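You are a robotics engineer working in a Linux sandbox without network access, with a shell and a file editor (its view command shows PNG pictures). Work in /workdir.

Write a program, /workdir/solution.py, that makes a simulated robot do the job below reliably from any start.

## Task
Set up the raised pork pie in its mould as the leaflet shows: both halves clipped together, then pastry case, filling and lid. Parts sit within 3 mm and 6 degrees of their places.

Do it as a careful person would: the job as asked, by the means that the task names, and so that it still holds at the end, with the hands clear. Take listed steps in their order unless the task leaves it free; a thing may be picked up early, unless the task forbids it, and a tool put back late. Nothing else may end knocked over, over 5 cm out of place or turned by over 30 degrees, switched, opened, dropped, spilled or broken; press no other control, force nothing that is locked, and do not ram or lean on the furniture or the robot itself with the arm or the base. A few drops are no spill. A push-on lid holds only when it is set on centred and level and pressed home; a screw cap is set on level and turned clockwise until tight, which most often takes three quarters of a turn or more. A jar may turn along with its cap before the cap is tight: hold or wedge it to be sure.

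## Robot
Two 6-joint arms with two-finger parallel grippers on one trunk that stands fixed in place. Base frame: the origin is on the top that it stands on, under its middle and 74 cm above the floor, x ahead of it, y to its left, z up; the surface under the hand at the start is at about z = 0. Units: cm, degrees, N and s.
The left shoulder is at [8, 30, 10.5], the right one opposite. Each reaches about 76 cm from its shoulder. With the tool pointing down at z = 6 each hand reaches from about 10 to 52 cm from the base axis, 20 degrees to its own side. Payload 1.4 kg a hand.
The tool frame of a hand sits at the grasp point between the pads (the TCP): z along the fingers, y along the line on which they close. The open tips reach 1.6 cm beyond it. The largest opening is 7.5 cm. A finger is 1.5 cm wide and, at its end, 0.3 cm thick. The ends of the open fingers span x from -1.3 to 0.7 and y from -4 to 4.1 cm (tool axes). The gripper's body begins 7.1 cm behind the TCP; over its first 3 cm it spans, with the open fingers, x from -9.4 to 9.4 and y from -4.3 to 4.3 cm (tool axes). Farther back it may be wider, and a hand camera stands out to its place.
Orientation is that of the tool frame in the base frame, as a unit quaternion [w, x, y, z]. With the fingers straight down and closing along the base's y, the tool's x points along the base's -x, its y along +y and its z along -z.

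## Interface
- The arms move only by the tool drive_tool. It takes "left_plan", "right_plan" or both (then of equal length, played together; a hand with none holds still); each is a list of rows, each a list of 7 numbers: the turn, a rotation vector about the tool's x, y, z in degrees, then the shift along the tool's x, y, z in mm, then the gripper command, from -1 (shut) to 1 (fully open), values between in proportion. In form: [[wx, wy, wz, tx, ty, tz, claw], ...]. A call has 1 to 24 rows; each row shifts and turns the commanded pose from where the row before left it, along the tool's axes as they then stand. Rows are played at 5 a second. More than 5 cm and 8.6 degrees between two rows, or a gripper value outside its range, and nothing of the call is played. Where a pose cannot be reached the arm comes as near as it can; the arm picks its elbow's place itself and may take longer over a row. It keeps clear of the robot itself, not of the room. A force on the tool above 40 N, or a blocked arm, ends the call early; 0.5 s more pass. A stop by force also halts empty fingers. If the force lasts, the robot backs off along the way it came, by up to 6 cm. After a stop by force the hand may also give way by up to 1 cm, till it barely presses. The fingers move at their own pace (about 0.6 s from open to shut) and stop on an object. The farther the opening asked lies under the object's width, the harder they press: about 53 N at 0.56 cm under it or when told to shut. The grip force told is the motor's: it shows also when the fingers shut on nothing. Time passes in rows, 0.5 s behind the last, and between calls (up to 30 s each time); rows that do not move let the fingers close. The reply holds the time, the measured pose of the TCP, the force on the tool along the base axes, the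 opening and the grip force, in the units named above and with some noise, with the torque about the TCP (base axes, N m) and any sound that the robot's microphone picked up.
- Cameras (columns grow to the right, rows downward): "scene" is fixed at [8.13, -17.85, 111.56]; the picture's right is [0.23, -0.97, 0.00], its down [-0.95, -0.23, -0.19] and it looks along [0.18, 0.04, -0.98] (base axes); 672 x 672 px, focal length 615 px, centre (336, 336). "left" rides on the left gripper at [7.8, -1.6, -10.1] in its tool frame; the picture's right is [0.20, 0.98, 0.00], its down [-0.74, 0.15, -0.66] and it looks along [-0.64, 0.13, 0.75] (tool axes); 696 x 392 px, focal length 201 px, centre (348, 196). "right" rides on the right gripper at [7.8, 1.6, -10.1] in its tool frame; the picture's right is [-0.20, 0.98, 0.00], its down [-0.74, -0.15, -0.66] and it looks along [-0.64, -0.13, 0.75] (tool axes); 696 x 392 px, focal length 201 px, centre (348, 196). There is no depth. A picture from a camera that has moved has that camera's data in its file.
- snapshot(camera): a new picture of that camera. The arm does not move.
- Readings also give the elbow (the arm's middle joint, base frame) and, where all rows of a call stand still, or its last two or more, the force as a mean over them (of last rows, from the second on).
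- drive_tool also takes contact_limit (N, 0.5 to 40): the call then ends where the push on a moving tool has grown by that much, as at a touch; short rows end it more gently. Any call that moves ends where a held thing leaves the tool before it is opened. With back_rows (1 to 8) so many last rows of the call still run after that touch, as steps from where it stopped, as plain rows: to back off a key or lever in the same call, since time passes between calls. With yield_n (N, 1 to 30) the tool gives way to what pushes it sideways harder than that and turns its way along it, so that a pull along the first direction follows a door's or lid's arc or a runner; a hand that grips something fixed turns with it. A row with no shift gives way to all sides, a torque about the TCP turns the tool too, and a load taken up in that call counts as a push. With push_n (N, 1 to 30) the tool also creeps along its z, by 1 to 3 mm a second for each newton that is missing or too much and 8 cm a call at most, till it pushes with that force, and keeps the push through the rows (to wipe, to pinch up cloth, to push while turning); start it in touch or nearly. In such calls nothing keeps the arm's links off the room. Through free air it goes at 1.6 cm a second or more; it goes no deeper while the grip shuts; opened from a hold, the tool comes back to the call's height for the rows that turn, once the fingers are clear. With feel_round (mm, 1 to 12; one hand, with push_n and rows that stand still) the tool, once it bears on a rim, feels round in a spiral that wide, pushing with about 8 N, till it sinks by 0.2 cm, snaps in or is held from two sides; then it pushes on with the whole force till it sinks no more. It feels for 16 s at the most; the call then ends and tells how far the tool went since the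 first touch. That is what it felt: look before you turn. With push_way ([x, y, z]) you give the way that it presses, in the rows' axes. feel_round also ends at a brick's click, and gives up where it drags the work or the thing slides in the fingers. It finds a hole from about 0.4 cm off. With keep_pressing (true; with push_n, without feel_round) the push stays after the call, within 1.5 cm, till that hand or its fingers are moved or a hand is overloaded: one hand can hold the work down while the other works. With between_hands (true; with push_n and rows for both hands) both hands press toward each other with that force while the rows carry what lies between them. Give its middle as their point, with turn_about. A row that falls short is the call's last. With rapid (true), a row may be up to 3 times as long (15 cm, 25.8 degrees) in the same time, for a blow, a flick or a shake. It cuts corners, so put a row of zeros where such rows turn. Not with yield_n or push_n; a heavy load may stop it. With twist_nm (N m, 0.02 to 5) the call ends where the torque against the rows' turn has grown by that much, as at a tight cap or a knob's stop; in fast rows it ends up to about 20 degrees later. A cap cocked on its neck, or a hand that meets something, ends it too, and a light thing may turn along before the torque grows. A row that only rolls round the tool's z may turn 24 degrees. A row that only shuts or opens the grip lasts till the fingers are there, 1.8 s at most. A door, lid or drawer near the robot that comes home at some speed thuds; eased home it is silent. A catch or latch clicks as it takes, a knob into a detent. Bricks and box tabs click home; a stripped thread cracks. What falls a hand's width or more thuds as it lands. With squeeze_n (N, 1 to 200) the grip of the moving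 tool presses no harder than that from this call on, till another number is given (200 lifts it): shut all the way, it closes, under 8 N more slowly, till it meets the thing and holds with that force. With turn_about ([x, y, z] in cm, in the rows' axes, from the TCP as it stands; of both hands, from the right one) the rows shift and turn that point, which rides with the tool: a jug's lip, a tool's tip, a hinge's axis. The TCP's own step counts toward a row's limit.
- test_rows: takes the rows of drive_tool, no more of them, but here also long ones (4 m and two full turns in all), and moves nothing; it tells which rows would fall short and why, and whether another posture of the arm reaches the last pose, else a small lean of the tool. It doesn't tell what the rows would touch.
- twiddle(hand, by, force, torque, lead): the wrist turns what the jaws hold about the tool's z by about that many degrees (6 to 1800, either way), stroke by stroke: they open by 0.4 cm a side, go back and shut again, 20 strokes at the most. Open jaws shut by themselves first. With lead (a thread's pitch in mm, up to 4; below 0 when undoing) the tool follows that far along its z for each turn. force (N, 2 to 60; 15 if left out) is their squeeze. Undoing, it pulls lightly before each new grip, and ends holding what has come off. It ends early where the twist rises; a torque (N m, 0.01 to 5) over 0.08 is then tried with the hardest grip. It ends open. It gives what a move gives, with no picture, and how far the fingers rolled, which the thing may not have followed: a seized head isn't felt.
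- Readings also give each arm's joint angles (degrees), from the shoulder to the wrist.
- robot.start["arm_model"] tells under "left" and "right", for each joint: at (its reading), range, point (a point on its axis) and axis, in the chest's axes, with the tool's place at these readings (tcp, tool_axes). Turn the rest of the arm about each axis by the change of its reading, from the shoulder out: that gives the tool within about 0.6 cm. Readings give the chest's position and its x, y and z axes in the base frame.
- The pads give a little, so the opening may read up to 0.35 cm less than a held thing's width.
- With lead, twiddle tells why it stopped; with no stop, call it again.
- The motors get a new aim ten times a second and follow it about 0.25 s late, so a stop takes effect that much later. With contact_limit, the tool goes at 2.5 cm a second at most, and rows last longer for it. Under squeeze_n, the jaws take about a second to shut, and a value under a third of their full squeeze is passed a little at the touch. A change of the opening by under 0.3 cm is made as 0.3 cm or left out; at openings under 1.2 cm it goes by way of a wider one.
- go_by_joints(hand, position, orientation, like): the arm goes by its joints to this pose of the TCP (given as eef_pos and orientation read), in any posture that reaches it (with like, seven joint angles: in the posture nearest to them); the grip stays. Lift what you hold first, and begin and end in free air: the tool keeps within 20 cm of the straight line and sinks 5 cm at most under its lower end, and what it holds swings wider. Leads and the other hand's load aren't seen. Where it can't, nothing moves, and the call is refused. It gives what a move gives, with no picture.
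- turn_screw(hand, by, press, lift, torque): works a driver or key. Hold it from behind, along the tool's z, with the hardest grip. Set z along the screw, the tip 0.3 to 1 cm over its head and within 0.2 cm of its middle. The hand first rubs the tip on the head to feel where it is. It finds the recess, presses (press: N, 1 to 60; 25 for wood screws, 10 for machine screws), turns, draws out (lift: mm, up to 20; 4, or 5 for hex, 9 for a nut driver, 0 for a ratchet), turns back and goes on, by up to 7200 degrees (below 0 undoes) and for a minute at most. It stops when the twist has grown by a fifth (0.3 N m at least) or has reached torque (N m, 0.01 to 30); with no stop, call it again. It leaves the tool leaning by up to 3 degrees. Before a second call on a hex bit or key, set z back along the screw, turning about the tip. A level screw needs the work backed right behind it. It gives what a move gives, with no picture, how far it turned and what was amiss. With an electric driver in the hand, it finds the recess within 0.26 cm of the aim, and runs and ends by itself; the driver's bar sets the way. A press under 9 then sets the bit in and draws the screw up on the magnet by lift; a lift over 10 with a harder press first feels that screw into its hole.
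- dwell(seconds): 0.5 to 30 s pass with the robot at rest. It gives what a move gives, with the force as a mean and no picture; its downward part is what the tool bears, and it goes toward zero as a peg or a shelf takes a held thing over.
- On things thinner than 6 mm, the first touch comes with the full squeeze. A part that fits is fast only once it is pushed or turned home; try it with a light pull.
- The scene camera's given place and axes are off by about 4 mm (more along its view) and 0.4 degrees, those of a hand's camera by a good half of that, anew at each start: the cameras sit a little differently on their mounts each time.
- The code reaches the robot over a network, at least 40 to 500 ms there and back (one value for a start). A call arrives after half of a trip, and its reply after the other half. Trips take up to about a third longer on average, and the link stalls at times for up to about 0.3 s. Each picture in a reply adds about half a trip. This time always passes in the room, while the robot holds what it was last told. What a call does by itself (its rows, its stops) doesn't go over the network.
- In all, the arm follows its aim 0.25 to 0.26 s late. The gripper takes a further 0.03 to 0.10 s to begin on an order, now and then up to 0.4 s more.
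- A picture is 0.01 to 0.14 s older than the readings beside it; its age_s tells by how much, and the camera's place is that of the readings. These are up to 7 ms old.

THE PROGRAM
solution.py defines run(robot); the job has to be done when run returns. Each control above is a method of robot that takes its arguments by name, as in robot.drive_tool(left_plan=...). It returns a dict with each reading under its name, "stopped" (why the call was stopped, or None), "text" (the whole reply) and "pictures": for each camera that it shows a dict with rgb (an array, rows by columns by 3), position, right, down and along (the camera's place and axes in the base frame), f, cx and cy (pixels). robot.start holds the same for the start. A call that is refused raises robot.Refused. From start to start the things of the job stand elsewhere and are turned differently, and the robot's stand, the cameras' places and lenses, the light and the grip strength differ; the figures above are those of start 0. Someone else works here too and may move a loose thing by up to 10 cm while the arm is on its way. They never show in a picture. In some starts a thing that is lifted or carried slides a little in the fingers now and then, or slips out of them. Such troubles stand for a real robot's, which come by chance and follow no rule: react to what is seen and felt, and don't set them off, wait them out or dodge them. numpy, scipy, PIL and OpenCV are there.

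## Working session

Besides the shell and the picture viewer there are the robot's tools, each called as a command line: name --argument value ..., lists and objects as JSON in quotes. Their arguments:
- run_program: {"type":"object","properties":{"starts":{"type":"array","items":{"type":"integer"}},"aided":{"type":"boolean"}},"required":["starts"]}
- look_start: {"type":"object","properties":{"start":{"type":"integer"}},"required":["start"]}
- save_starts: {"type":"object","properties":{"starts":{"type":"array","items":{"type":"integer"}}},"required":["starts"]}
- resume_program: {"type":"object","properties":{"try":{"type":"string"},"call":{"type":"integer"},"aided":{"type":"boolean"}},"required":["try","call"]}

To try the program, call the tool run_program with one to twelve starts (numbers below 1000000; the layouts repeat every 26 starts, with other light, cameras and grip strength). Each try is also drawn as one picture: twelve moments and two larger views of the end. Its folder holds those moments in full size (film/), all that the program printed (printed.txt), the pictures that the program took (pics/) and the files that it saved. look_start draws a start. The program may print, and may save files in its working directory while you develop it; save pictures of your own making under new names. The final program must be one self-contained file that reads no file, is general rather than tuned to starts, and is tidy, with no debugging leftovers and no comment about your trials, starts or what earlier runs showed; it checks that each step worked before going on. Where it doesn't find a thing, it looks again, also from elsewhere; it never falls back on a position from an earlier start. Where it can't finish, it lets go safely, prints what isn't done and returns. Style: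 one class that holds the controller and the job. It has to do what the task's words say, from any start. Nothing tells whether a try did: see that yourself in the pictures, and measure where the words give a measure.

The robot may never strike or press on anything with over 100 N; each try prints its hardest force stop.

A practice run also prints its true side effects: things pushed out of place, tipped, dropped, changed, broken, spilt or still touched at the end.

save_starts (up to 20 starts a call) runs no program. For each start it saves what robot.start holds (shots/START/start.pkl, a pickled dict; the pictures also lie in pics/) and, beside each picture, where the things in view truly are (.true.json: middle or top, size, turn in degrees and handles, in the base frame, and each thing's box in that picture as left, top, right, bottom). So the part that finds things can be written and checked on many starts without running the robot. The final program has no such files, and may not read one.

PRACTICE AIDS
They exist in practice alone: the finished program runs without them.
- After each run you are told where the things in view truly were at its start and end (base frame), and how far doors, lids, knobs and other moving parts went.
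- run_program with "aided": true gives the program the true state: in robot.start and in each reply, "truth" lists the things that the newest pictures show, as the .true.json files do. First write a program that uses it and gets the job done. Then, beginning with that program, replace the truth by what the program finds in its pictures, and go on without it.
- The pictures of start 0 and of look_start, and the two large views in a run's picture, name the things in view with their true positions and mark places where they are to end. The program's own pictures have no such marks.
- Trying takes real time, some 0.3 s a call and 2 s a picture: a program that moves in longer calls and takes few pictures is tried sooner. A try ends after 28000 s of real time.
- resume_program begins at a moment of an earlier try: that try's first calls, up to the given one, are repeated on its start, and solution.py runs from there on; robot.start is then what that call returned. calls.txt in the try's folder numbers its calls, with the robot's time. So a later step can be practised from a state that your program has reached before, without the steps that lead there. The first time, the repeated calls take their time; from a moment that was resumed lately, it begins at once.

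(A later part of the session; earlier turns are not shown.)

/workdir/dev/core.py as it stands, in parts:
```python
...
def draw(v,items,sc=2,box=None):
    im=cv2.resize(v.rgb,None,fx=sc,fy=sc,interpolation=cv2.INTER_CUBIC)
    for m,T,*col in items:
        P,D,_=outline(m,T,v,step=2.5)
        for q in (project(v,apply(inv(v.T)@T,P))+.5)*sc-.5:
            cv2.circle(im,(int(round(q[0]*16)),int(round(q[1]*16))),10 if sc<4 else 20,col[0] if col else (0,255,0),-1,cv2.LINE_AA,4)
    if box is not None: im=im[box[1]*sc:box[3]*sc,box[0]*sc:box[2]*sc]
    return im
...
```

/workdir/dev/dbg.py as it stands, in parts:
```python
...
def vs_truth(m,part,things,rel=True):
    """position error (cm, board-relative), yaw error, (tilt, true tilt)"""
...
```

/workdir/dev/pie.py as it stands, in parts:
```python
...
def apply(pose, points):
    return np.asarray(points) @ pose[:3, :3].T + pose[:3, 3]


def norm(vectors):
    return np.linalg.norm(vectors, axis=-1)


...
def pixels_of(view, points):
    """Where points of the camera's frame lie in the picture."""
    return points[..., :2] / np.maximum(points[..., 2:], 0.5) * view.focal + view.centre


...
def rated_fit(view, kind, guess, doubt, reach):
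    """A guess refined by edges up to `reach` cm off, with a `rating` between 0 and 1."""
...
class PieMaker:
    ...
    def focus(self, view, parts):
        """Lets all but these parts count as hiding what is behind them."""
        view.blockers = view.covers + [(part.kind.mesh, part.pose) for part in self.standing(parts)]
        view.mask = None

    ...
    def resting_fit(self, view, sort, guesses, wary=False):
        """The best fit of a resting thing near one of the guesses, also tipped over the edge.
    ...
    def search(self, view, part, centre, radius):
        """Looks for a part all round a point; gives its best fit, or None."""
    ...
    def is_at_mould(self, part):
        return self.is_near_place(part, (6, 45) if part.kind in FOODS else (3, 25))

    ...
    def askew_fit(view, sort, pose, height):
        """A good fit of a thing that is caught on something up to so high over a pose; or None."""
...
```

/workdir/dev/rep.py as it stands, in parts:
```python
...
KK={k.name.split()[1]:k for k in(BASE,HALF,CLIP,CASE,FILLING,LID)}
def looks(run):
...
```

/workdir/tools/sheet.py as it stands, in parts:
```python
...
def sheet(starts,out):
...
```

```bash
cd /workdir && cat dev/rep.py && cat tools/ed.py && cat tools/log.sh && cat dev/harness.py
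```

```text
"""replay helper: world(run) -> iterate looks with a PieMaker set to the recorded state"""
import sys,pickle,glob
from dbg import *
class Fake:
    def __init__(s,st):s.start=st
KK={k.name.split()[1]:k for k in(BASE,HALF,CLIP,CASE,FILLING,LID)}
def looks(run):
    d=glob.glob(f'/workdir/runs/{run}')+glob.glob(f'/workdir/runs/{run}*');d=d[0];st,calls=pickle.load(open(d+'/calls.pkl','rb'));m=PieMaker(Fake(st))
    for s in pickle.load(open(d+'/states.pkl','rb')):
        r=calls[s['call']-1][2]
        if s['side'] not in r.get('pictures',{}):continue
        h=[h for h in m.hands if h.side==s['side']][0];m.board=s['board'];todo=list(s['parts'])
        for o in m.hands:o.part=None
        for p in [m.base]+m.parts:
            e=next((e for e in todo if e[0]==p.kind.name.split()[1]),None);p.pose,p.placed=None,False
            if e:p.pose,p.placed=e[1:];todo=[x for x in todo if x is not e]
        h.pose,h.width,h.mount=s['tool'],s['width'],inv(s['tool'])@s['cam'];h.read=joints_for(h.arm,h.pose);h.offset=np.zeros(6)
        v=view_of(r['pictures'][s['side']],m.gains[s['side']]);v.pose=s['cam'];v.covers=v.blockers=[]
        v.riders=[(a,inv(h.mount)@b) for a,b in m.hand_covers(h)]
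        if s['held']:
            k=KK[s['held'][0]];h.part=next(p for p in m.parts if p.kind is k and p.pose is None);h.hold=inv(h.pose)@s['held'][1];h.grasp=s['grasp'];h.mesh=k.mesh;h.sunk=h.bumped=False
        yield s['call'],m,h,v,r.get('truth'),s
def sub(f,a,b,n=1):
    s=open(f).read();assert s.count(a)>=1,(f,a);open(f,'w').write(s.replace(a,b) if n==0 else s.replace(a,b,n))
def between(f,a,b,new):
    s=open(f).read();i=s.index(a);j=s.index(b,i) if b else len(s);open(f,'w').write(s[:i]+new+s[j:])
A,B,C,D,E,F,G=['/workdir/src/'+n+'.py' for n in 'a_geometry b_shapes c_vision d_see e_move f_plan g_job'.split()];H='/workdir/dev/harness.py'
#!/bin/sh
# log.sh run from to : compact log
awk -v a=${2:-0} -v b=${3:-99999} '$1>=a && $1<=b' runs/$1*/dev.log | grep -v "${SKIP:-glide\|nudge\|stay}" | sed 's/look \([rl]\) fix/\1/; s/ brd//; s/  */ /g; s/-0\.0\([] |)]\)/0\1/g; s/0\.0\([] |)]\)/0\1/g;s/\([^0-9]\)0\./\1./g' | cut -c1-${W:-200}
"""dev only: records replies, logs what the controller does, saves overlays."""
import pickle,traceback,time,os,zlib,json
from dbg import *
import pie
class Rec:
    def __init__(s,robot):s.r=robot;s.start=robot.start;s.Refused=robot.Refused;s.drop=None;s.calls=[];s.truth=robot.start.get('truth');s.last=robot.start
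    def __getattr__(s,n):
        def f(**k):
            key=[q for q in k if q.endswith('_plan')]
            drop=n=='drive_tool' and s.drop is not None and s.drop[0]-len(k[key[0]])<=0
            if n=='drive_tool' and s.drop is not None:
                s.drop[0]-=len(k[key[0]])
                if drop:
                    for row in k[key[0]][-3:]:row[6]=s.drop[1]
                    s.drop=None
            r=getattr(s.r,n)(**k)
            if drop:r=dict(r);r['stopped']='injected: the held thing left the tool'
            s.calls.append((n,k,r));s.truth=r.get('truth') or s.truth
            if 'clock' in r:s.last=r
            return r
        return f
class Replay:
    class Refused(Exception):pass
    def __init__(s,path):s.start,s.log=pickle.load(open(path,'rb'));s.i=0
    def __getattr__(s,n):
        def f(**k):
            if s.i>=len(s.log):raise SystemExit('end of log')
            m,k0,r=s.log[s.i];s.i+=1
            if m!=n or k.get('camera')!=k0.get('camera'):raise SystemExit(f'diverged at {s.i}')
            return r
        return f
def f6(T):return '[%.2f %.2f %.2f|%.1f %.1f %.1f]'%(*T[:3,3],*rotvec(T))
def nm(p):return p.kind.name.split()[1]
class Dev(pie.PieMaker):
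    def __init__(s,robot,out='.'):
        s.out=out;s.f=open(out+'/dev.log','w');s.depth=0;s.n=0;s.states=[];os.makedirs(out+'/ov',exist_ok=True);super().__init__(robot);s.cfg=json.load(open('/workdir/dev/inject.json'));s.rng=np.random.default_rng(zlib.crc32(robot.start['pictures']['scene']['rgb'].tobytes()))
    def say(s,*a):print('%3d'%len(s.robot.calls),' '*s.depth,*a,file=s.f,flush=True)
    def save(s,v,items,text):
        v=pie.Record(**{**vars(v),'mask':None});k=len(s.robot.calls);cv2.imwrite(f'{s.out}/ov/{k:03d}.jpg',draw(v,items,2,None,f'{k} {text}')[...,::-1],[1,92])
    def look(s,hand,*stages):
        before=hand.pose;s.view=None;watched=[p for ps,*_ in stages for p in ps];g=hand.part and hand.grasp
        try:return super().look(hand,*stages)
        finally:
            v=s.view;t=f'look {hand.side[0]} fix {norm(hand.pose[:3,3]-before[:3,3]):.2f} brd {s.bs:.2f}';T=s.robot.truth
            def err(kind,pose):
                e=T and vs_truth(s,pie.Record(kind=kind,pose=pose),T)
                return ' e(%.1f %.1f %.1f %.0f %d/%d)'%(*e[0],e[1],*e[2]) if e else ''
            items=[(BOARD,s.board,(0,255,255))]+[(p.kind.mesh,p.pose) for p in watched if p.pose is not None]
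            if hand.part:
                t+=f' held {hand.support:.2f} at {f6(inv(s.base.pose)@hand.pose@hand.hold)}{err(hand.part.kind,hand.pose@hand.hold)} Fz{s.robot.last[hand.side+"_force"][2]}';items.append((hand.mesh,hand.pose@hand.hold,(0,0,255)))
                if hand.grasp is not g:t+=' SLID'+f6(hand.grasp@inv(g)) if sum(apart(hand.grasp,g))>.02 else ''
            for p in watched:
                if p.pose is None:continue
                q=inv(s.base.pose if p.placed else s.board)@p.pose
                t+=f' {nm(p)} {getattr(p,"support",0):.2f}/{getattr(p,"shown",0):.1f}[%.2f %.2f %.1f]'%(*q[:2,3],heading(q))+(err(p.kind,p.pose) if not hand.part and p is watched[-1] else '')
            s.say(t)
            if v is not None:s.save(v,items,'')
            s.states.append(dict(call=len(s.robot.calls),side=hand.side,cam=hand.pose@hand.mount,tool=hand.pose,width=hand.width,board=s.board,held=hand.part and (nm(hand.part),hand.pose@hand.hold),grasp=g,parts=[(nm(p),p.pose,p.placed) for p in s.standing()]))
    def snapshot(s,c):s.view=super().snapshot(c);return s.view
    bs=0
    def register(s,*a,**k):r=super().register(*a,**k);s.bs=r.support;return r
    def inspect(s,hand,part):
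        r=super().inspect(hand,part);e=s.robot.truth and vs_truth(s,part,s.robot.truth)
        s.say('inspect',nm(part),'%.2f'%s.rating,f6(inv(s.board)@part.pose),'e(%.1f %.1f %.1f %.0f %d/%d)'%(*e[0],e[1],*e[2]) if e else '');s.save(s.view,[(BOARD,s.board,(0,255,255)),(part.kind.mesh,part.pose)],'inspect');return r
    def seated_fit(s,v,p):r=super().seated_fit(v,p);s.rating=r.rating;p.support=r.support;return r
    def resting_fit(s,*a):r=super().resting_fit(*a);s.rating=r.rating;return r
    def check_unmoved(s,v,p):
        super().check_unmoved(v,p);s.say(' unmoved' if p.placed else 'DOUBT moved',nm(p),'s%.2f'%p.support,f6(inv(s.base.pose)@p.pose))
    def take_stock(s,v):
        super().take_stock(v);t=[]
        for p in [s.base]+s.parts:
            if p.placed or any(p is h.part for h in s.hands):continue
            e=p.pose is not None and s.robot.truth and vs_truth(s,p,s.robot.truth)
            if p.pose is None:t.append(nm(p)+' MISSING')
            elif e and (norm(e[0])>1.4 or abs(e[1])>8 or abs(e[2][0]-e[2][1])>9):t.append(f'{nm(p)} off {e[0].round(0)} {e[1]:.0f} {e[2]}')
        s.say('stock',*t);s.save(v,[(BOARD,s.board,(0,255,255))]+[(p.kind.mesh,p.pose) for p in s.standing()],'stock')
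    def choose_take(s,part):
        t=super().choose_take(part)
        if not t:s.say('take',nm(part),'NONE');return t
        s.say('take',nm(part),t.hand.side,'%.1f'%t.cost,f6(t.on_part@POINTING_DOWN),'TRUE-UP' if t.truing else 'aside' if t.seat is None else '',joints_for(t.hand.arm,part.pose@t.on_part).round());return t
    def nudge(s,hand,turn,*a,**k):
        r=hand.read;super().nudge(hand,turn,*a,**k);s.say(' nudge',' '.join('J%d %.2f(%+.2f)'%(i+1,turn[i],hand.read[i]-r[i]-turn[i]) for i in range(6) if turn[i] or abs(hand.read[i]-r[i])>.15))
    def glide(s,hand,*goals,**k):
        super().glide(hand,*goals,**k);s.say(' glide',hand.side[0],len(goals),goals[-1][:3,3].round(),'miss',hand.pose[:3,3]-goals[-1][:3,3])
    def restate_aim(s,hand):
        r=hand.read;n=len(s.robot.calls);super().restate_aim(hand)
        if len(s.robot.calls)==n:s.say('!! SYNC refused')
        elif np.abs(hand.read-r).max()>.35 or s.robot.last['stopped']:s.say('!! SYNC',hand.read-r,s.robot.last['stopped'])
        if hand.part:s.say(' grip',hand.width,s.robot.last[hand.side+'_grasp_force'],'sag',hand.sag)
    def set_fingers(s,hand,o,*a,**k):
        super().set_fingers(hand,o,*a,**k);s.say('fingers',round(o,2),'->',hand.width,s.robot.last[hand.side+'_grasp_force'],'N')
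    def pinch_rim(s,hand,turns,twist=0):
        s.say('PINCH',np.round(turns),'tw %.0f'%twist,f6(inv(s.base.pose)@s.parts[5].pose),f6(inv(s.base.pose)@s.parts[4].pose),'TRUE',true_on_base(s.robot.truth));super().pinch_rim(hand,turns,twist)
    def back_off(s):
        import sys;s.setbacks+=1;e=sys.exc_info()[1];s.say('SETBACK',e,'' if e is None or isinstance(e,Setback) else 'BUG '+traceback.format_exc());super().back_off()
    def check_stay(s,v,part):
        super().check_stay(v,part)
        if not part.placed:s.say('DOUBT stay',nm(part))
    def is_seated(s,part):
        r=super().is_seated(part)
        if s.is_at_mould(part):s.say('SEATED',nm(part),part.placed,'s%.2f'%getattr(part,'support',0),'%.2f %.1f'%s.misfit(part),f6(inv(s.base.pose)@part.pose),'TRUE',true_on_base(s.robot.truth))
        return r
    def sweep(s,hand,stops):
        k=hand.part and nm(hand.part)
        if k and s.cfg.get(k) and tilt(hand.pose@hand.hold)<30 and hand.grip.rest is None and any(hand.grip is g for g in hand.part.kind.grips):
            s.cfg[k]-=1;s.inject=s.rng.uniform(*s.cfg.get('frac',(.3,1)))
        super().sweep(hand,stops)
    inject=0
    def step(s):
        if s.setbacks>=s.cfg.get('max',7):raise SystemExit('too many setbacks')
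        if s.cfg.get('until') and s.to_do() and nm(s.next_part())==s.cfg['until']:raise SystemExit('far enough')
        super().step()
    setbacks=0
    def hunt(s,part):
        s.say('HUNT',nm(part));s.setbacks+=2;super().hunt(part)
    def facing_fit(s,v,part,pose):
        r=super().facing_fit(v,part,pose);s.say(' facing','x',r.pose[:3,0].round(1),'z',r.pose[:3,2].round(1),'s%.2f'%r.support);return r
    def play(s,hand,aims,**k):
        if s.inject:
            aims=aims[:max(4,int(len(aims)*s.inject))];s.say('INJECT',nm(hand.part),'%.2f'%s.inject);s.inject=0;s.setbacks-=1
            if len(aims)%24 in(1,2):aims=aims[:-2]
            s.robot.drop=[len(aims),min(1,(hand.grip.width+1.5)/3.75-1)]
            try:super().play(hand,aims,**k)
            finally:hand.aim=np.clip(aims[-1],JOINT_LOW+1,JOINT_HIGH-1)
        super().play(hand,aims,**k)
        for line in s.robot.last['text'].split('\n'):
            if any(w in line.lower() for w in('sound','heard','microphone','short','click','thud')):s.say('!!',line[:200])
def go(robot,out='.',main=None):
    r=Rec(robot);m=Dev(r,out)
    try:main(m) if main else m.run()
    except BaseException as e:
        m.say(traceback.format_exc());print('FAILED',repr(e)[:300])
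    finally:
        if not isinstance(robot,Replay):pickle.dump((r.start,r.calls),open(out+'/calls.pkl','wb'))
        pickle.dump(m.states,open(out+'/states.pkl','wb'))
```

```bash
cd /workdir && cp -r src /tmp/src_ctx19a && tools/log.sh 097_start2013 100 262 | cut -c1-190 | head -120; cat dev/dbg.py
```

```text
100 fingers 1.45 -> 1.45 0 N
102 r .05 .88 base .68/.6[-.00 .02 .1] e(0 0 -.1 0 0/0)
102 inspect half .54 [-.06 -.04 1.81|-.1 -.1 -179.1] e(-.1 -.1 0 1 0/0)
102 unmoved half s.49 [.01 .32 .30|0 0 .3]
102 SEATED half True s.44 .07 .8 [-.05 -.06 .30|0 0 -179.2] TRUE hal(-.1 .25 0 0/0) hal(-.1 .05 0 0/0)
107 stock
108 take clip right 10.1 [-.78 .00 5.30|0 0 0] [-33. -26. 137. 68. . 59.]
112 r 1.29 .80
112 facing x [-. -1. .3] z [.1 .3 1. ] s.40
112 inspect clip .37 [14.14 -9.80 2.74|-4.3 -15.8 -2.5] e(-.1 -.4 1.1 -2 16/0)
113 take clip right 11.3 [-.78 .00 5.30|0 0 0] [-14. -27. 135. 73. 16. 79.]
115 r .09 .75 clip .36/1.0[13.93 -9.80 -3.4] e(-.1 -.2 1.1 -3 16/0)
117 r .11 .80 clip .38/1.0[13.88 -9.79 -4.3] e(-.1 -.1 1.1 -4 16/0)
118 r .04 .80 clip .38/1.0[13.93 -9.83 -4.4] e(-.1 -.2 1.1 -4 16/0)
119 fingers 0 -> 1.12 53.1 N
121 r .10 .77 held .35 at [14.24 -9.61 3.95|-5.4 -19.8 -3.9] e(0 -.3 .9 1 20/3) Fz-1.2 SLID[.11 -.00 .28|0 -4.0 0]
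123 grip 1.12 53.3 sag [ .15 .21 -.16 .24 .34 .11]
124 r .08 .81 held .41 at [6.53 .13 6.93|-.4 -1.2 .5] e(-.1 -.5 .7 -0 1/19) Fz-.4 base .68/.5[.03 .01 0] base .68/.5[.03 .01 0] half .36/.6[.02 .31 .5] half .59/.6[-.02 -.05 -179.3]
126 r .10 .81 held .32 at [6.47 .25 6.37|2.2 -.3 .9] e(-.2 -.6 .8 -1 2/20) Fz3.9 base .72/.6[.04 .00 0] base .72/.6[.04 .00 0] half .48/.6[-.00 .28 .1] half .50/.7[.01 -.01 -179.5]
130 r .10 .82 held .35 at [6.26 .47 6.65|2.7 .1 2.4] e(-.2 -.6 1.0 -2 3/21) Fz4.8 SLID[.02 -.00 -.30|0 0 0] base .62/.6[-.03 -.01 .1] base .62/.6[-.03 -.01 .1] half .41/.6[.02 .30 .2] half .
132 r .02 .81 held .34 at [6.23 .46 6.41|2.2 .6 .6] e(-.2 -.6 .8 -1 2/21) Fz7.6 SLID[-.02 -.00 .25|0 0 0] base .68/.6[-.05 -.01 .1] base .68/.6[-.05 -.01 .1] half .45/.6[.04 .32 .5] half .43
136 r .08 .81 held .34 at [6.22 .48 6.40|2.2 .6 .3] e(-.1 -.5 .8 -2 2/21) Fz8.8 base .68/.6[-.05 .00 .1] base .68/.6[-.05 .00 .1] half .45/.6[.04 .32 .6] half .44/.7[.09 .02 -180]
140 r .03 .82 held .39 at [5.89 .51 6.70|2.5 4.6 .4] e(-.2 -.4 1.1 -1 5/21) Fz8.0 SLID[-.05 -.00 -.33|0 4.0 0] base .68/.6[-.04 .02 .2] base .68/.6[-.04 .02 .2] half .41/.6[.05 .31 .7] half 
142 r .05 .82 held .39 at [5.82 .53 6.47|2.9 1.6 .3] e(-.1 -.4 .9 -2 3/18) Fz10 SLID[-.01 .00 .25|0 0 0] base .65/.6[-.06 .01 .2] base .65/.6[-.06 .01 .2] half .41/.6[.04 .30 .6] half .47/.6
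144 r .02 .80 held .39 at [5.80 .54 6.51|2.4 1.8 .4] e(-.2 -.4 .9 -2 3/18) Fz7.3 SLID[.00 .00 -.05|0 0 0] base .65/.6[-.03 .01 .1] base .65/.6[-.03 .01 .1] half .40/.6[.04 .30 .6] half .49/.
146 r .01 .81 held .37 at [5.81 .54 6.51|2.4 1.6 .2] e(-.2 -.4 .9 -1 3/18) Fz8.3 base .67/.5[-.03 .02 .2] base .67/.5[-.03 .02 .2] half .38/.6[.03 .30 .6] half .47/.6[.10 .01 179.9]
148 r .04 .82 held .41 at [5.81 .53 6.52|2.2 1.6 .4] e(-.2 -.4 .9 -2 3/18) Fz7.3 base .65/.6[-.02 .02 .1] base .65/.6[-.02 .02 .1] half .38/.6[.03 .30 .6] half .45/.6[.10 .01 180]
150 r .06 .81 held .39 at [5.81 .54 6.50|2.5 1.6 .4] e(-.2 -.4 .9 -2 3/18) Fz7.6 base .64/.6[-.01 .04 .2] base .64/.6[-.01 .04 .2] half .41/.6[.03 .31 .7] half .48/.6[.11 .00 179.9]
150 SETBACK the hand cannot be lined up 
154 grip 1.12 53.5 sag [-.11 -.24 .11 -.24 -.13 -.18]
155 r .22 .85 held .35 at [-18.00 .34 2.42|.5 -.7 90.2] e(.4 -.1 1.0 -1 1/15) Fz-.5
157 r .03 .85 held .39 at [-17.77 .05 .79|-.4 -.8 89.9] e(.3 -.1 .7 0 1/16) Fz2.7 SLID[.00 -.00 .25|0 0 0]
159 fingers 2.4 -> 2.42 0 N
165 stock clip off [-3. . 2.] -14 (0, 90)
165 take half right 1.0 [-5.56 -.00 5.28|15.7 0 179.3] TRUE-UP [ 33. . 116. 59. -8. -57.]
170 r .17 .88 base .64/.4[-.03 .06 .4] e(.1 0 -.1 0 0/0)
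170 inspect half .76 [.07 .32 2.42|-.1 .2 .5] e(-.2 -.2 .6 -1 0/0)
170 SEATED half False s.66 .66 .2 [.10 .26 .90|-.1 .1 .1] TRUE hal(-.1 .45 0 1/0) hal(-.1 -.05 0 0/0)
170 take half right 2.4 [.68 3.20 4.58|15.7 0 179.3] [ 19. 1. 115. 61. -10. -72.]
173 r .15 .87 base .78/.5[.01 .02 .3] e(0 0 -.1 0 0/0)
173 inspect half .53 [-.01 .38 1.81|0 .1 0] e(-.1 -.1 0 -1 0/0)
173 SEATED half False s.43 .36 .3 [-.02 .36 .30|0 0 -.3] TRUE hal(-.1 .45 0 1/0) hal(-.1 -.05 0 0/0)
173 take half right 1.0 [-5.56 -.00 5.28|15.7 0 179.3] TRUE-UP [ 33. 1. 115. 59. -8. -56.]
176 r .07 .86 base .59/.4[-.01 .05 .4] e(.1 0 -.1 0 0/0)
176 inspect half .70 [-.21 .44 1.81|0 0 1.2] e(-.1 .1 0 -0 0/0)
176 SEATED half False s.60 .44 .8 [-.19 .38 .30|0 -.1 .8] TRUE hal(-.1 .45 0 1/0) hal(-.1 -.05 0 0/0)
178 r .05 .88 base .64/.2[-.05 .07 .5] e(.1 0 -.1 1 0/0) base .64/.2[-.05 .07 .5] e(.1 0 -.1 1 0/0)
180 r .06 .88 base .43/.2[-.01 -.04 -.6] e(0 0 -.1 -1 0/0) base .43/.2[-.01 -.04 -.6] e(0 0 -.1 -1 0/0)
184 r .05 .86 base .66/.2[-.02 .05 .3] e(.1 0 -.1 0 0/0) base .66/.2[-.02 .05 .3] e(.1 0 -.1 0 0/0)
188 r .06 .88 base .69/.2[-.04 .05 .5] e(.1 0 -.1 0 0/0) base .69/.2[-.04 .05 .5] e(.1 0 -.1 0 0/0)
190 r .03 .87 base .49/.2[-.03 .05 .3] e(.1 0 -.1 0 0/0) base .49/.2[-.03 .05 .3] e(.1 0 -.1 0 0/0)
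191 fingers 0 -> .42 52.8 N
192 r .01 .87 held .70 at [-.19 .16 .26|-1.0 .1 1.6] e(.1 .1 -.1 2 1/0) Fz-.2 base .70/.2[-.01 .06 .5] base .70/.2[-.01 .06 .5]
193 fingers 1.62 -> 1.62 .1 N
195 r .08 .88 base .64/.3[-.03 .07 .5] e(.1 0 -.1 0 0/0)
195 inspect half .64 [-.24 .16 1.81|0 .1 1.1] e(-.1 .1 0 1 0/0)
195 SEATED half True s.54 .25 .7 [-.21 .09 .30|0 0 .7] TRUE hal(-.1 .15 0 0/0) hal(-.1 .05 0 0/0)
200 stock clip off [-3. . 2.] -15 (0, 90)
200 take half right 1.0 [5.56 .00 5.28|0 -10 0] TRUE-UP [ 34. -. 116. 59. -8. -56.]
205 r .02 .88 base .60/.4[-.02 .07 .4] e(.1 0 -.1 0 0/0)
205 inspect half .60 [-.09 -.11 1.81|.1 0 179.7] e(-.2 0 0 -1 0/0)
205 SEATED half True s.50 .20 .7 [-.07 -.18 .30|0 0 179.3] TRUE hal(-.1 .15 0 0/0) hal(-.1 .05 0 0/0)
210 stock clip off [-3. . 2.] -15 (0, 90)
210 take clip right 8.3 [-.61 .00 5.38|0 -10 0] [48. 16. 98. 59. 7. 47.]
214 r .10 .85
214 facing x [-. -. -1.] z [ 1. -. -.] s.54
214 inspect clip .54 [-17.86 -.36 2.30|-68.7 69.7 68.7] e(0 -.1 0 69 90/90)
214 take clip right 20.8 [-1.18 .00 .61|0 -100 0] aside [ 47. 19. 102. 52. 7. 47.]
217 r .10 .86
217 facing x [ . -. -1.] z [-1. . -.] s.44
217 inspect clip .47 [-17.78 5.30 2.30|69.9 68.9 -69.9] e(.1 -.1 0 73 90/90)
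217 take clip right 3.1 [-1.17 -.00 5.02|-87.3 0 157.4] aside [ 55. 9. 118. 35. 26. 52.]
219 r .37 .87 clip .46/1.0[-17.90 5.38 -3.1] e(.2 0 0 72 90/90)
221 r .10 .89 clip .45/1.0[-17.95 5.42 -1.7] e(.2 .1 0 73 90/90)
223 r .13 .75 clip .48/1.0[-17.98 5.43 -5.1] e(.2 .1 0 70 90/90)
224 r .01 .76 clip .48/1.0[-17.98 5.44 -10] e(.2 .1 0 65 90/90)
225 fingers 0 -> 1.12 53.5 N
227 r .12 .88 held .47 at [-17.69 5.34 3.41|70.5 67.7 -70.2] e(.2 .2 .1 -19 90/90) Fz-1.3
231 grip 1.1 52.5 sag [ .07 .28 -.16 -.09 -.59 -.04]
232 r .83 .86 held .49 at [-24.46 -5.15 2.80|.9 .5 70.6] e(-.1 0 -.4 -0 1/178) Fz.6
234 r .08 .86 held .46 at [-23.88 -5.72 .76|.4 -.1 69.7] e(0 -.1 -.3 0 0/179) Fz.1
236 fingers 2.4 -> 2.4 0 N
243 stock clip off [-. . .] 1 (0, 180)
243 take clip right 12.1 [-.61 .00 5.38|0 -10 0] [61. 20. 93. 66. 10. 81.]
247 r .38 .68
247 facing x [ .9 -.4 . ] z [ . -. -1.] s.36
247 inspect clip .35 [-23.46 -5.77 7.10|152.1 96.2 0] e(.1 -.2 0 -4 180/180)
247 take clip right 30.7 [-1.14 .12 .59|-3.9 -126.8 -7.8] aside [ 89. 36. 97. 67. 51. -60.]
251 r .22 .86
251 facing x [ 1. -.3 -. ] z [-. -. 1.] s.54
251 inspect clip .53 [-23.63 -5.89 1.50|0 0 73.7] e(0 -.1 0 5 0/180)
251 take clip right 12.0 [-.61 .00 5.38|0 -10 0] [61. 20. 93. 65. 10. 77.]
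255 r .23 .66
255 facing x [.9 .3 .3] z [ .4 -.2 -.9] s.31
255 inspect clip .37 [-24.90 -7.83 7.98|-96.4 -141.2 -35.9] e(-.9 .8 1.1 45 156/180)
255 take clip right 24.1 [-.00 1.40 2.25|-87.3 -87.3 -55.6] aside [ 39. 3. 142. 3. -41. 110.]
259 r .82 .85
259 facing x [ .9 -.4 . ] z [-. -. 1.] s.62
259 inspect clip .63 [-23.73 -5.91 1.50|0 0 68.2] e(0 0 0 -1 0/180)
259 take clip right 12.2 [-.61 .00 5.38|0 -10 0] [61. 20. 92. 66. 10. 83.]
259 SETBACK the mould clip keeps moving 
from pie import *
from PIL import Image
np.set_printoptions(precision=2,suppress=True,linewidth=200)
def draw(v,items,sc=2,box=None,text=''):
    im=cv2.resize(np.clip(v.image,0,255).astype(np.uint8),None,fx=sc,fy=sc,interpolation=cv2.INTER_CUBIC)
    for m,T,*col in items:
        P,D=outline(v,m,T,2.5);P=apply(T,P);P=P[in_sight(v,P,[(a,b) for a,b,*_ in items if b is not T])]
        for q in (pixels_of(v,apply(inv(v.pose),P))+.5)*sc-.5:
            cv2.circle(im,(int(round(q[0]*16)),int(round(q[1]*16))),10 if sc<4 else 18,col[0] if col else (0,255,0),-1,cv2.LINE_AA,4)
    if box is not None: im=np.ascontiguousarray(im[int(box[1]*sc):int(box[3]*sc),int(box[0]*sc):int(box[2]*sc)])
    if text:cv2.putText(im,text,(4,18),0,.6,(0,0,0),4);cv2.putText(im,text,(4,18),0,.6,(255,255,0),1)
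    return im
def sheet(ims,cols,out):
    H=max(i.shape[0] for i in ims);W=max(i.shape[1] for i in ims)
    S=np.zeros((H*((len(ims)+cols-1)//cols),W*cols,3),np.uint8)
    for k,i in enumerate(ims):S[k//cols*H:k//cols*H+i.shape[0],k%cols*W:k%cols*W+i.shape[1]]=i
    Image.fromarray(S).save(out)
def vs_truth(m,part,things,rel=True):
    """position error (cm, board-relative), yaw error, (tilt, true tilt)"""
    b=[t for t in things if 'board' in t['name']]
    A=frame((*b[0]['centre'][:2],0),(0,0,b[0]['yaw']))@inv(m.board) if b else np.eye(4)
    b=[t for t in things if 'base' in t['name']]
    if rel and b and part.kind is not BASE and m.base.pose is not None and norm((part.pose-m.base.pose)[:2,3])<9:
        A=frame((*b[0]['centre'][:2],1.5),(0,0,b[0]['yaw']))@inv(m.base.pose)
    P=A@part.pose;mid=part.kind.mesh.middle.copy()
    if part.kind is LID:mid[2]=1.4
    c=apply(P,mid);ts=[t for t in things if t['name']==part.kind.name]
    if not ts:return None
    t=min(ts,key=lambda t:norm(c-t['centre']));per=360 if part.kind in(HALF,CLIP) and t['tilt']<60 else 180
    return c-t['centre'],(heading(P)-t['yaw']+per/2)%per-per/2,(round(tilt(P)),t['tilt'])
def true_on_base(T):
    b=[t for t in T or [] if t['name']=='mould base']
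    if not b:return ''
    B=inv(frame((*b[0]['centre'][:2],1.5),(0,0,b[0]['yaw'])));out=[]
    for t in T:
        n=t['name'].split()[1];c=apply(B,t['centre'])
        if n in('base','prep') or abs(c[0])>8 or abs(c[1])>4.5:continue
        want={'half':(0,1.65,2.9),'clip':(6.15,0,3.1),'case':(0,0,3.5),'filling':(0,0,3.25),'lid':(0,0,7.0)}[n]
        d=c-np.array(want)*(np.sign(c[0]) or 1,np.sign(c[1]) or 1,1)
        out.append('%s(%.2g %.2g %.1f %d/%d)'%(n[:3],*d.round(2)+0.,(t['yaw']-b[0]['yaw']+90)%180-90,t['tilt']))
    return ' '.join(out)
```

```bash
cd /workdir/dev && export OMP_NUM_THREADS=1 && cat > t_insp.py <<'E'
import sys
from rep import *
run=sys.argv[1];want=[int(a) for a in sys.argv[3:]];name=sys.argv[2]
ims=[]
for call,m,h,v,T,s in looks(run):
    if call not in want:continue
    k=KK[name]
    ts=[t for t in T if t['name']==k.name];t=min(ts,key=lambda t:norm(np.array(t['centre'])-h.pose[:3,3]))
    p=min([p for p in m.parts if p.kind is k and p.pose is not None],key=lambda p:norm(p.pose[:3,3]-t['centre']))
    m.focus(v,[p])
    def rep(n,f):
        if not f:print(call,n,None);return
        e=vs_truth(m,Record(kind=k,pose=f.pose),T)
        print(call,n,'r%.2f s%.2f t%.2f sh%.2f'%(f.rating,f.support,f.tinted,f.shown),e[0].round(1),round(e[1]),e[2])
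        c=pixels_of(v,apply(inv(v.pose),apply(f.pose,k.centre)));ims.append(draw(v,[(k.mesh,f.pose)],5,(max(0,c[0]-35),max(0,c[1]-35),c[0]+35,c[1]+35),f'{call} {n}'))
    f=m.resting_fit(v,k,[p.pose]);rep('rest',f)
    rep('s3',m.search(v,p,p.pose[:3,3],3));m.focus(v,[p])
    rep('loose',rated_fit(v,k,p.pose,LOOSE,.6))
    rep('askew',m.askew_fit(v,k,f.pose,0))
sheet(ims,4,'/tmp/o.png')
E
python3 t_insp.py 097_start2013 clip 112 247 255
```

```text
112 rest r0.38 s0.38 t1.00 sh1.00 [-0. -0.  0.] -6 (0, 0)
112 s3 r0.39 s0.39 t1.00 sh1.00 [-0.1 -0.2  0. ] -6 (0, 0)
112 loose r0.37 s0.37 t1.00 sh1.00 [ 0.  -0.1  0. ] -3 (1, 0)
112 askew r0.44 s0.44 t1.00 sh1.00 [-0.1 -0.4  1.1] -7 (17, 0)
247 rest r0.38 s0.38 t1.00 sh1.00 [ 0.1 -0.2 -0. ] -6 (0, 180)
247 s3 r0.36 s0.36 t1.00 sh1.00 [ 0.1 -0.2 -0. ] -7 (0, 180)
247 loose r0.37 s0.37 t1.00 sh1.00 [ 0.1 -0.2 -0. ] -2 (1, 180)
247 askew r0.41 s0.41 t1.00 sh1.00 [ 0.2 -0.2  0.3] 3 (15, 180)
255 rest r0.35 s0.35 t1.00 sh1.00 [ 0.1 -0.2  0. ] 0 (0, 180)
255 s3 r0.38 s0.38 t1.00 sh1.00 [-0.1 -0.1 -0. ] -3 (0, 180)
255 loose r0.35 s0.35 t1.00 sh1.00 [ 0.  -0.2 -0. ] 0 (1, 180)
255 askew r0.47 s0.47 t1.00 sh1.00 [-1.2  0.5  1.1] -1 (24, 180)
```

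View /tmp/o.png

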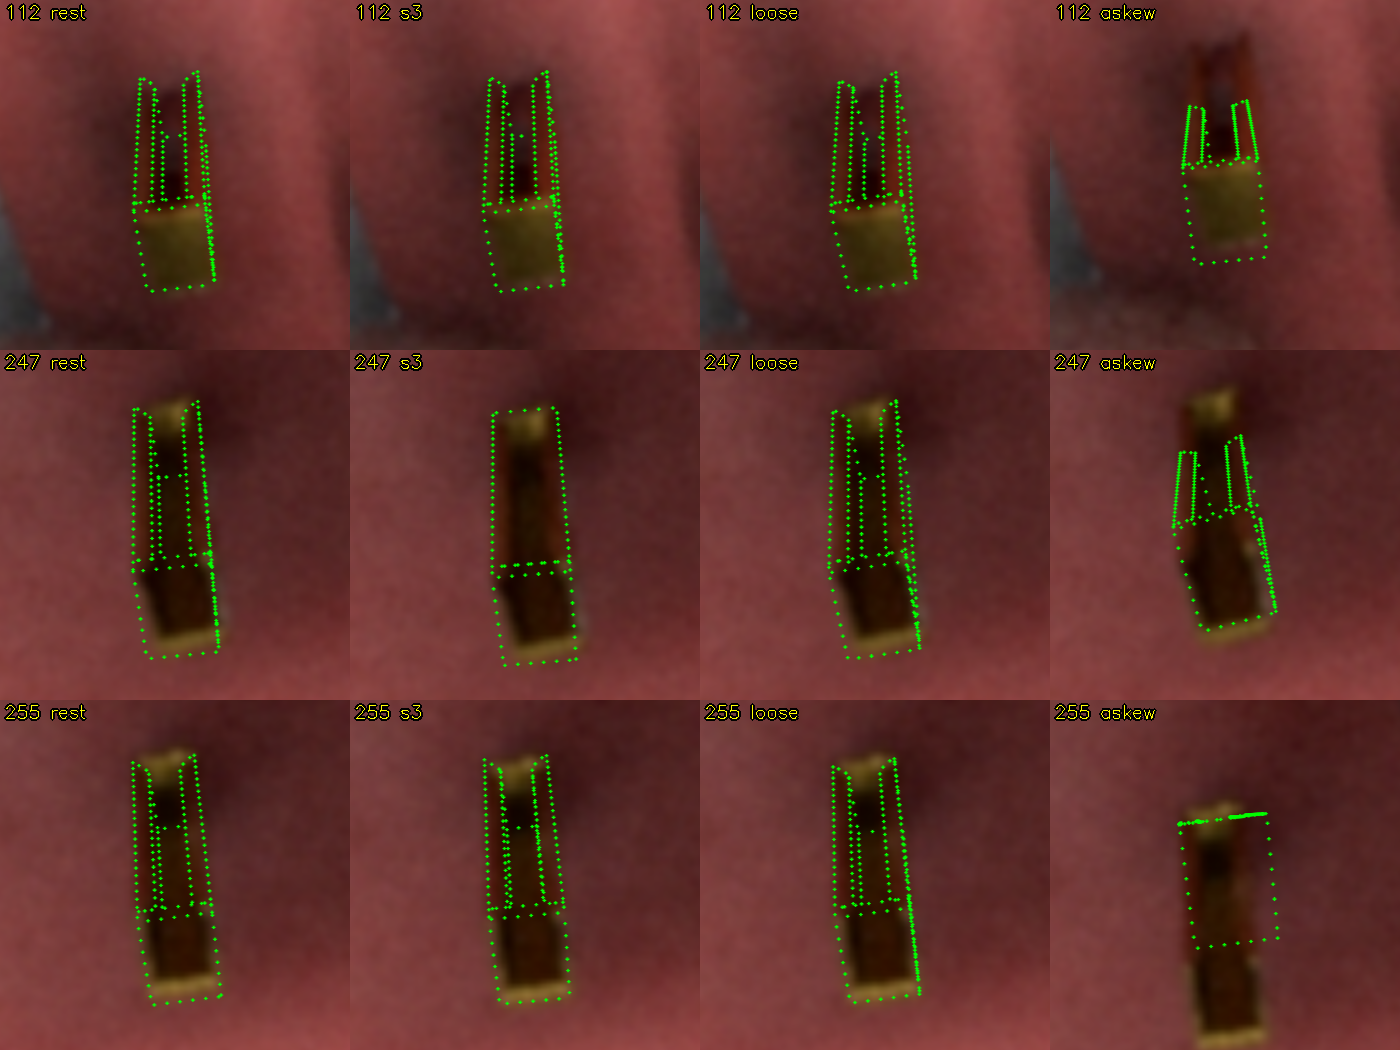

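```bash
cd /workdir && for k in clip half case filling lid; do echo $k; grep -H "inspect $k" runs/0[4-9]*/dev.log | awk '{for(i=1;i<=NF;i++) if($i=="inspect") print $(i+2), $0}' | sed 's#runs/##; s#/dev.log##; s/  */ /g' | sort -n | head -14 | cut -c1-150; done
```

```text
clip
0.00 040_start111:386 inspect clip 0.00 [6.12 0.39 1.78|-0.0 0.0 2.4] e(-0.6 0.3 0.0 8 0/0)
0.00 040_start125:422 inspect clip 0.00 [-6.66 0.26 1.81|-0.2 0.1 178.8] e(0.0 -0.6 0.0 -1 0/0)
0.00 050_start156:277 inspect clip 0.00 [1.84 -0.36 2.20|0.0 0.0 -160.1] e(-0.2 -1.5 2.2 85 0/90)
0.00 050_start156:313 inspect clip 0.00 [1.81 -0.41 2.20|0.0 -0.0 139.9] e(-0.3 -1.4 2.2 25 0/90)
0.00 050_start160:203 inspect clip 0.00 [-11.64 -5.03 2.81|29.5 -4.4 -21.3] e(-1.1 0.6 0.9 47 30/0)
0.00 050_start160:244 inspect clip 0.00 [-11.97 -5.49 3.00|29.2 -4.9 -22.7] e(-1.6 1.0 1.1 45 29/0)
0.00 050_start160:286 inspect clip 0.00 [-11.67 -5.29 2.75|25.0 -16.1 22.2] e(-1.4 0.7 0.9 87 30/0)
0.00 050_start160:294 inspect clip 0.00 [-11.24 -2.47 2.59|15.8 30.4 -129.5] e(1.4 -0.2 0.8 -68 27/0)
0.00 050_start160:379 inspect clip 0.00 [-11.60 -5.18 2.51|22.2 34.9 -153.9] e(-1.3 0.6 0.6 -95 30/0)
0.00 050_start160:420 inspect clip 0.00 [-12.35 -6.86 3.24|-7.0 2.0 -20.2] e(-1.3 0.7 1.7 48 7/0)
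0.00 050_start160:458 inspect clip 0.00 [-12.19 -6.59 3.19|-1.3 -0.2 -19.5] e(-1.3 0.7 1.7 49 1/0)
0.00 050_start160:460 inspect clip 0.00 [-12.90 -4.21 4.33|-7.2 30.5 -99.7] e(0.2 0.4 2.5 -36 27/0)
0.04 050_start160:422 inspect clip 0.04 [-12.36 -4.52 5.01|8.9 25.1 -16.1] e(0.1 -0.2 3.2 53 26/0)
0.05 050_start160:289 inspect clip 0.05 [-12.91 -3.71 3.51|-15.4 35.9 -152.7] e(0.4 0.7 1.7 -88 28/0)
half
0.07 052_start188:1006 inspect half 0.07 [20.72 14.33 1.32|0.7 -80.6 -156.0] e(16.9 -20.4 -0.2 6 55/0)
0.10 042_start128:102 inspect half 0.10 [-0.12 0.09 1.80|-0.2 0.1 1.1] e(0.0 0.1 0.0 2 0/0)
0.12 052_start188:887 inspect half 0.12 [23.10 18.06 1.71|-21.0 -52.6 -122.1] e(17.2 -23.8 -0.1 -139 46/0)
0.15 040_start125:347 inspect half 0.15 [0.02 0.18 1.83|-0.1 0.1 178.6] e(1.0 -0.2 0.0 9 0/0)
0.16 040_start125:324 inspect half 0.16 [0.15 -0.25 1.82|-0.1 0.2 178.5] e(0.8 -0.2 0.0 8 0/0)
0.18 047_start118:157 inspect half 0.18 [-5.82 0.83 1.89|49.2 91.7 87.6] e(0.2 0.2 -0.1 -0 90/90)
0.19 050_start156:109 inspect half 0.19 [-0.03 -0.03 1.80|-0.0 0.1 -0.1] e(0.1 -0.0 -0.0 0 0/0)
0.19 050_start156:150 inspect half 0.19 [0.26 -0.53 1.99|2.3 -2.8 174.0] e(0.0 -0.1 0.1 -1 2/0)
0.19 052_start188:868 inspect half 0.19 [2.34 23.84 1.54|36.4 -29.6 170.1] e(19.4 -2.7 -1.1 -177 31/0)
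0.19 052_start188:959 inspect half 0.19 [-1.39 20.57 1.88|72.5 62.4 74.5] e(18.3 -0.7 -0.7 91 87/0)
0.20 040_start125:301 inspect half 0.20 [-0.12 0.21 1.81|0.0 -0.2 -179.0] e(1.3 0.1 -0.0 11 0/0)
0.22 050_start156:195 inspect half 0.22 [-28.35 11.98 2.53|-4.8 -22.9 -90.8] e(10.8 27.2 0.9 -95 21/0)
0.23 048_start152:189 inspect half 0.23 [0.20 -0.09 1.82|0.0 0.2 -178.1] e(-0.0 -0.3 0.0 2 0/0)
0.23 050_start156:156 inspect half 0.23 [0.15 -0.65 1.80|-0.0 0.0 174.5] e(-0.0 0.1 -0.0 -0 0/0)
case
0.00 048_start153:243 inspect case 0.00 [0.22 -0.02 2.19|0.0 0.2 179.5] e(-0.0 0.1 -0.0 -1 0/0)
0.00 051_start163: 60 inspect case 0.00 [0.11 0.09 2.18|0.1 -0.2 -177.3] e(-0.0 0.0 -0.0 1 0/0)
0.00 056_start222:198 inspect case 0.00 [-0.02 0.04 2.19|-0.0 -0.0 -1.3] e(0.0 -0.0 -0.0 -1 0/0)
0.00 056_start233:200 inspect case 0.00 [-0.06 -0.08 2.19|-0.0 0.0 -0.6] e(0.0 -0.0 -0.0 0 0/0)
0.14 048_start148:319 inspect case 0.14 [0.04 0.07 2.25|-0.0 0.0 176.6] e(0.0 0.1 -0.0 0 0/0)
0.43 048_start149:266 inspect case 0.43 [22.75 10.39 1.50|0.0 0.0 -117.5] e(0.1 -0.2 -0.0 -3 0/0)
0.45 097_start276:199 inspect case 0.45 [19.10 11.23 1.50|-0.0 0.0 96.6] e(-0.1 -0.0 -0.0 1 0/0)
0.46 050_start159:305 inspect case 0.46 [12.22 10.84 1.50|-0.0 0.0 109.0] e(-0.1 -0.0 -0.0 0 0/0)
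0.47 048_start148:287 inspect case 0.47 [-21.42 6.96 1.50|-0.0 0.0 130.2] e(0.1 0.1 -0.0 1 0/0)
0.47 056_start219:167 inspect case 0.47 [16.50 9.32 1.50|-0.0 0.0 -106.5] e(0.1 -0.3 -0.0 -1 0/0)
0.47 097_start2021:213 inspect case 0.47 [22.50 10.30 1.50|-0.0 -0.0 -114.3] e(-0.0 0.0 -0.0 1 0/0)
0.48 050_start167:333 inspect case 0.48 [16.59 9.33 1.50|0.0 0.0 72.9] e(0.1 -0.4 -0.0 -2 0/0)
0.48 052_start188:768 inspect case 0.48 [6.21 11.65 1.50|0.0 0.0 167.2] e(-0.0 -0.0 -0.0 -1 0/0)
0.48 052_start189:186 inspect case 0.48 [13.19 12.08 1.50|-0.0 0.0 80.4] e(-0.0 -0.1 -0.0 0 0/0)
filling
0.20 047_start120:211 inspect filling 0.20 [28.45 12.69 1.24|34.1 6.3 151.6] e(-0.1 0.2 -0.0 2 25/23)
0.24 097_start276:249 inspect filling 0.24 [28.39 12.41 1.56|38.5 2.9 156.0] e(-0.5 0.1 0.3 7 27/23)
0.28 097_start2018:209 inspect filling 0.28 [28.42 12.56 1.32|36.3 11.2 153.7] e(-0.1 0.0 0.0 4 27/23)
0.31 097_start276:493 inspect filling 0.31 [30.12 13.91 2.46|44.8 101.3 112.3] e(-0.3 0.3 0.3 0 87/90)
0.33 097_start276:271 inspect filling 0.33 [29.06 12.77 1.02|27.5 5.0 140.8] e(-0.2 0.1 -0.1 0 21/21)
0.33 097_start276:450 inspect filling 0.33 [30.12 13.91 2.46|44.0 100.7 112.2] e(-0.3 0.3 0.3 0 87/90)
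0.36 048_start149:308 inspect filling 0.36 [29.88 -2.09 0.90|25.5 3.0 171.6] e(-0.1 0.0 -0.0 -2 17/16)
0.36 050_start181:305 inspect filling 0.36 [-0.04 0.32 2.77|-0.0 0.0 0.1] e(0.7 -0.2 -3.7 -1 0/27)
0.37 052_start201:224 inspect filling 0.37 [29.88 -2.15 0.89|25.8 3.7 173.7] e(-0.1 0.0 -0.0 0 17/16)
0.37 097_start2021:261 inspect filling 0.37 [29.88 -2.14 0.90|25.6 3.2 172.5] e(-0.1 0.0 -0.0 -1 17/16)
0.37 097_start276:535 inspect filling 0.37 [30.16 14.06 2.60|50.2 107.8 106.7] e(-0.2 0.2 0.1 -2 94/90)
0.38 056_start226:241 inspect filling 0.38 [29.36 -10.04 1.37|-23.6 8.5 -135.8] e(-0.1 0.2 0.4 0 20/20)
0.38 097_start276:282 inspect filling 0.38 [30.23 14.49 2.27|40.2 102.2 102.2] e(0.2 0.1 -0.0 -4 90/90)
0.38 097_start276:324 inspect filling 0.38 [30.12 14.05 2.64|48.5 107.3 105.6] e(-0.2 0.3 0.2 -2 94/90)
lid
0.13 040_start125:647 inspect lid 0.13 [-0.14 0.17 7.14|-0.1 -0.1 -0.5] e(0.1 0.1 -0.1 0 0/0)
0.13 056_start219:298 inspect lid 0.13 [0.01 0.15 7.12|-0.1 0.1 0.6] e(-0.1 0.0 -0.1 1 0/0)
0.14 097_start2023:418 inspect lid 0.14 [-0.10 -0.03 7.12|-0.1 -0.1 0.3] e(-0.0 -0.0 -0.1 1 0/0)
0.15 097_start2021:381 inspect lid 0.15 [-0.19 0.18 7.11|-0.1 -0.1 -0.3] e(-0.1 -0.0 -0.1 -0 0/0)
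0.18 040_start125:625 inspect lid 0.18 [-0.32 0.15 7.14|-0.1 -0.1 -0.4] e(-0.0 -0.1 -0.1 0 0/0)
0.21 049_start149: 6 inspect lid 0.21 [14.92 -7.56 2.27|5.3 29.4 171.5] e(-0.1 -0.0 0.1 -0 20/19)
0.23 050_start181:409 inspect lid 0.23 [4.76 10.56 3.12|-11.3 43.3 -132.2] e(-0.7 -0.3 1.1 0 35/144)
0.24 050_start181:412 inspect lid 0.24 [4.70 10.79 2.90|-11.9 45.7 -131.8] e(-0.5 -0.3 0.8 -0 37/144)
0.24 050_start181:464 inspect lid 0.24 [4.69 12.66 3.09|-2.4 44.6 -136.8] e(-0.6 -0.4 1.0 -1 34/145)
0.25 050_start181:361 inspect lid 0.25 [5.10 8.67 3.19|-13.2 41.7 -129.6] e(-0.6 -0.4 1.1 0 35/143)
0.26 050_start181:387 inspect lid 0.26 [5.00 9.64 2.93|-6.1 44.6 -131.9] e(-0.5 -0.4 0.9 0 35/145)
0.27 050_start181:355 inspect lid 0.27 [5.34 9.09 2.20|8.2 43.5 -116.8] e(-0.4 -0.4 0.1 8 37/143)
0.27 050_start181:470 inspect lid 0.27 [4.77 12.71 2.89|-3.6 45.2 -136.2] e(-0.5 -0.5 0.8 -0 35/145)
0.28 050_start181:358 inspect lid 0.28 [5.20 8.16 3.51|-0.4 14.8 -120.4] e(-0.8 -0.2 1.7 15 12/143)
```

```bash
cd /workdir/dev && export OMP_NUM_THREADS=1 && ls -d ../runs/0[4-9]*/calls.pkl | wc -l && cat > t_insp2.py <<'E'
import sys,re,os
from rep import *
runs=sorted(os.path.dirname(p) for p in glob.glob('/workdir/runs/0[4-9]*/calls.pkl') if os.path.exists(os.path.dirname(p)+'/states.pkl'))
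runs=[r for r in runs if int(os.path.basename(r)[:3]) in (47,48,49,52,56,97)][int(sys.argv[1])::2]
for d in runs:
    want={}
    for line in open(d+'/dev.log'):
        q=re.match(r'\s*(\d+)\s+inspect (\w+) ',line)
        if q:want[int(q[1])]=q[2]
    try:
      for call,m,h,v,T,s in looks(os.path.basename(d)):
        if call not in want or not T:continue
        k=KK[want.pop(call)]
        ts=[t for t in T if t['name']==k.name]
        if not ts:continue
        t=min(ts,key=lambda t:norm(np.array(t['centre'])-h.pose[:3,3]))
        ps=[p for p in m.parts if p.kind is k and p.pose is not None]
        if not ps:continue
        p=min(ps,key=lambda p:norm(p.pose[:3,3]-t['centre']))
        if m.is_at_mould(p):continue
        m.focus(v,[p])
        def rep(n,f):
            if not f:return n+' None'
            e=vs_truth(m,Record(kind=k,pose=f.pose),T)
            return '%s r%.2f n%.0f e%.1f %d/%d'%(n,f.rating,f.agreement.sum()*f.tinted,norm(e[0]),*e[2])
        f=m.resting_fit(v,k,[p.pose]);out=[]
        if f.rating<.5:
            g=m.search(v,p,p.pose[:3,3],3)
            if g and g.rating>1.15*f.rating:f=g
        out.append(rep('rest',f))
        if f.rating<.4:
            out.append(rep('loose',rated_fit(v,k,p.pose,LOOSE,.6)));out.append(rep('askew',m.askew_fit(v,k,f.pose,0)))
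        print(os.path.basename(d),call,k.name.split()[1],' | '.join(out),flush=True)
    except Exception as e:print(d,'ERR',repr(e))
E
(python3 t_insp2.py 0 > /tmp/i0.txt & python3 t_insp2.py 1 > /tmp/i1.txt; wait); cat /tmp/i0.txt /tmp/i1.txt | wc -l; cat /tmp/i0.txt /tmp/i1.txt | grep "loose\|ERR" | sort -k3,3 -k5,5
```

```text
9
127
097_start2013 255 clip rest r0.35 n42 e0.2 0/180 | loose r0.35 n54 e0.2 1/180 | askew r0.47 n54 e1.7 24/180
097_start2013 112 clip rest r0.38 n59 e0.0 0/0 | loose r0.37 n57 e0.1 1/0 | askew r0.44 n51 e1.2 17/0
097_start2013 247 clip rest r0.38 n61 e0.2 0/180 | loose r0.37 n59 e0.2 1/180 | askew r0.41 n62 e0.4 15/180
097_start276 493 filling rest r0.32 n35 e0.2 90/90 | loose r0.19 n19 e0.1 1/90 | askew r0.52 n55 e0.5 87/90
097_start276 450 filling rest r0.33 n36 e0.2 90/90 | loose r0.18 n19 e0.1 1/90 | askew r0.52 n56 e0.5 87/90
097_start276 249 filling rest r0.35 n38 e0.3 26/23 | loose r0.47 n49 e0.6 27/23 | askew r0.60 n61 e0.4 20/23
097_start2021 261 filling rest r0.36 n30 e0.1 17/16 | loose r0.40 n30 e0.1 17/16 | askew None
097_start276 535 filling rest r0.37 n32 e0.2 90/90 | loose r0.35 n25 e0.2 3/90 | askew r0.55 n39 e0.3 94/90
097_start276 324 filling rest r0.38 n33 e0.2 90/90 | loose r0.33 n23 e0.1 1/90 | askew r0.56 n40 e0.4 94/90
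097_start276 408 filling rest r0.39 n35 e0.2 90/90 | loose r0.34 n24 e0.2 3/90 | askew r0.59 n41 e0.4 93/90
097_start2023 13 half rest r0.35 n64 e0.2 90/90 | loose r0.53 n94 e0.4 91/90 | askew r0.64 n102 e0.2 89/90
097_start2023 42 half rest r0.38 n101 e0.1 0/0 | loose r0.19 n46 e0.6 4/0 | askew r0.49 n121 e0.2 1/0
097_start2013 36 half rest r0.39 n92 e0.2 3/2 | loose r0.39 n92 e0.1 2/2 | askew r0.43 n101 e0.3 9/2
097_start2023 90 half rest r0.39 n84 e0.4 0/0 | loose r0.47 n97 e0.6 3/0 | askew r0.51 n104 e0.4 2/0
097_start276 14 half rest r0.39 n103 e0.1 0/0 | loose r0.47 n113 e0.2 1/0 | askew r0.46 n113 e0.2 1/0
049_start149 6 lid rest r0.21 n45 e0.7 0/19 | loose r0.19 n40 e0.6 2/19 | askew r0.49 n116 e0.1 20/19
```

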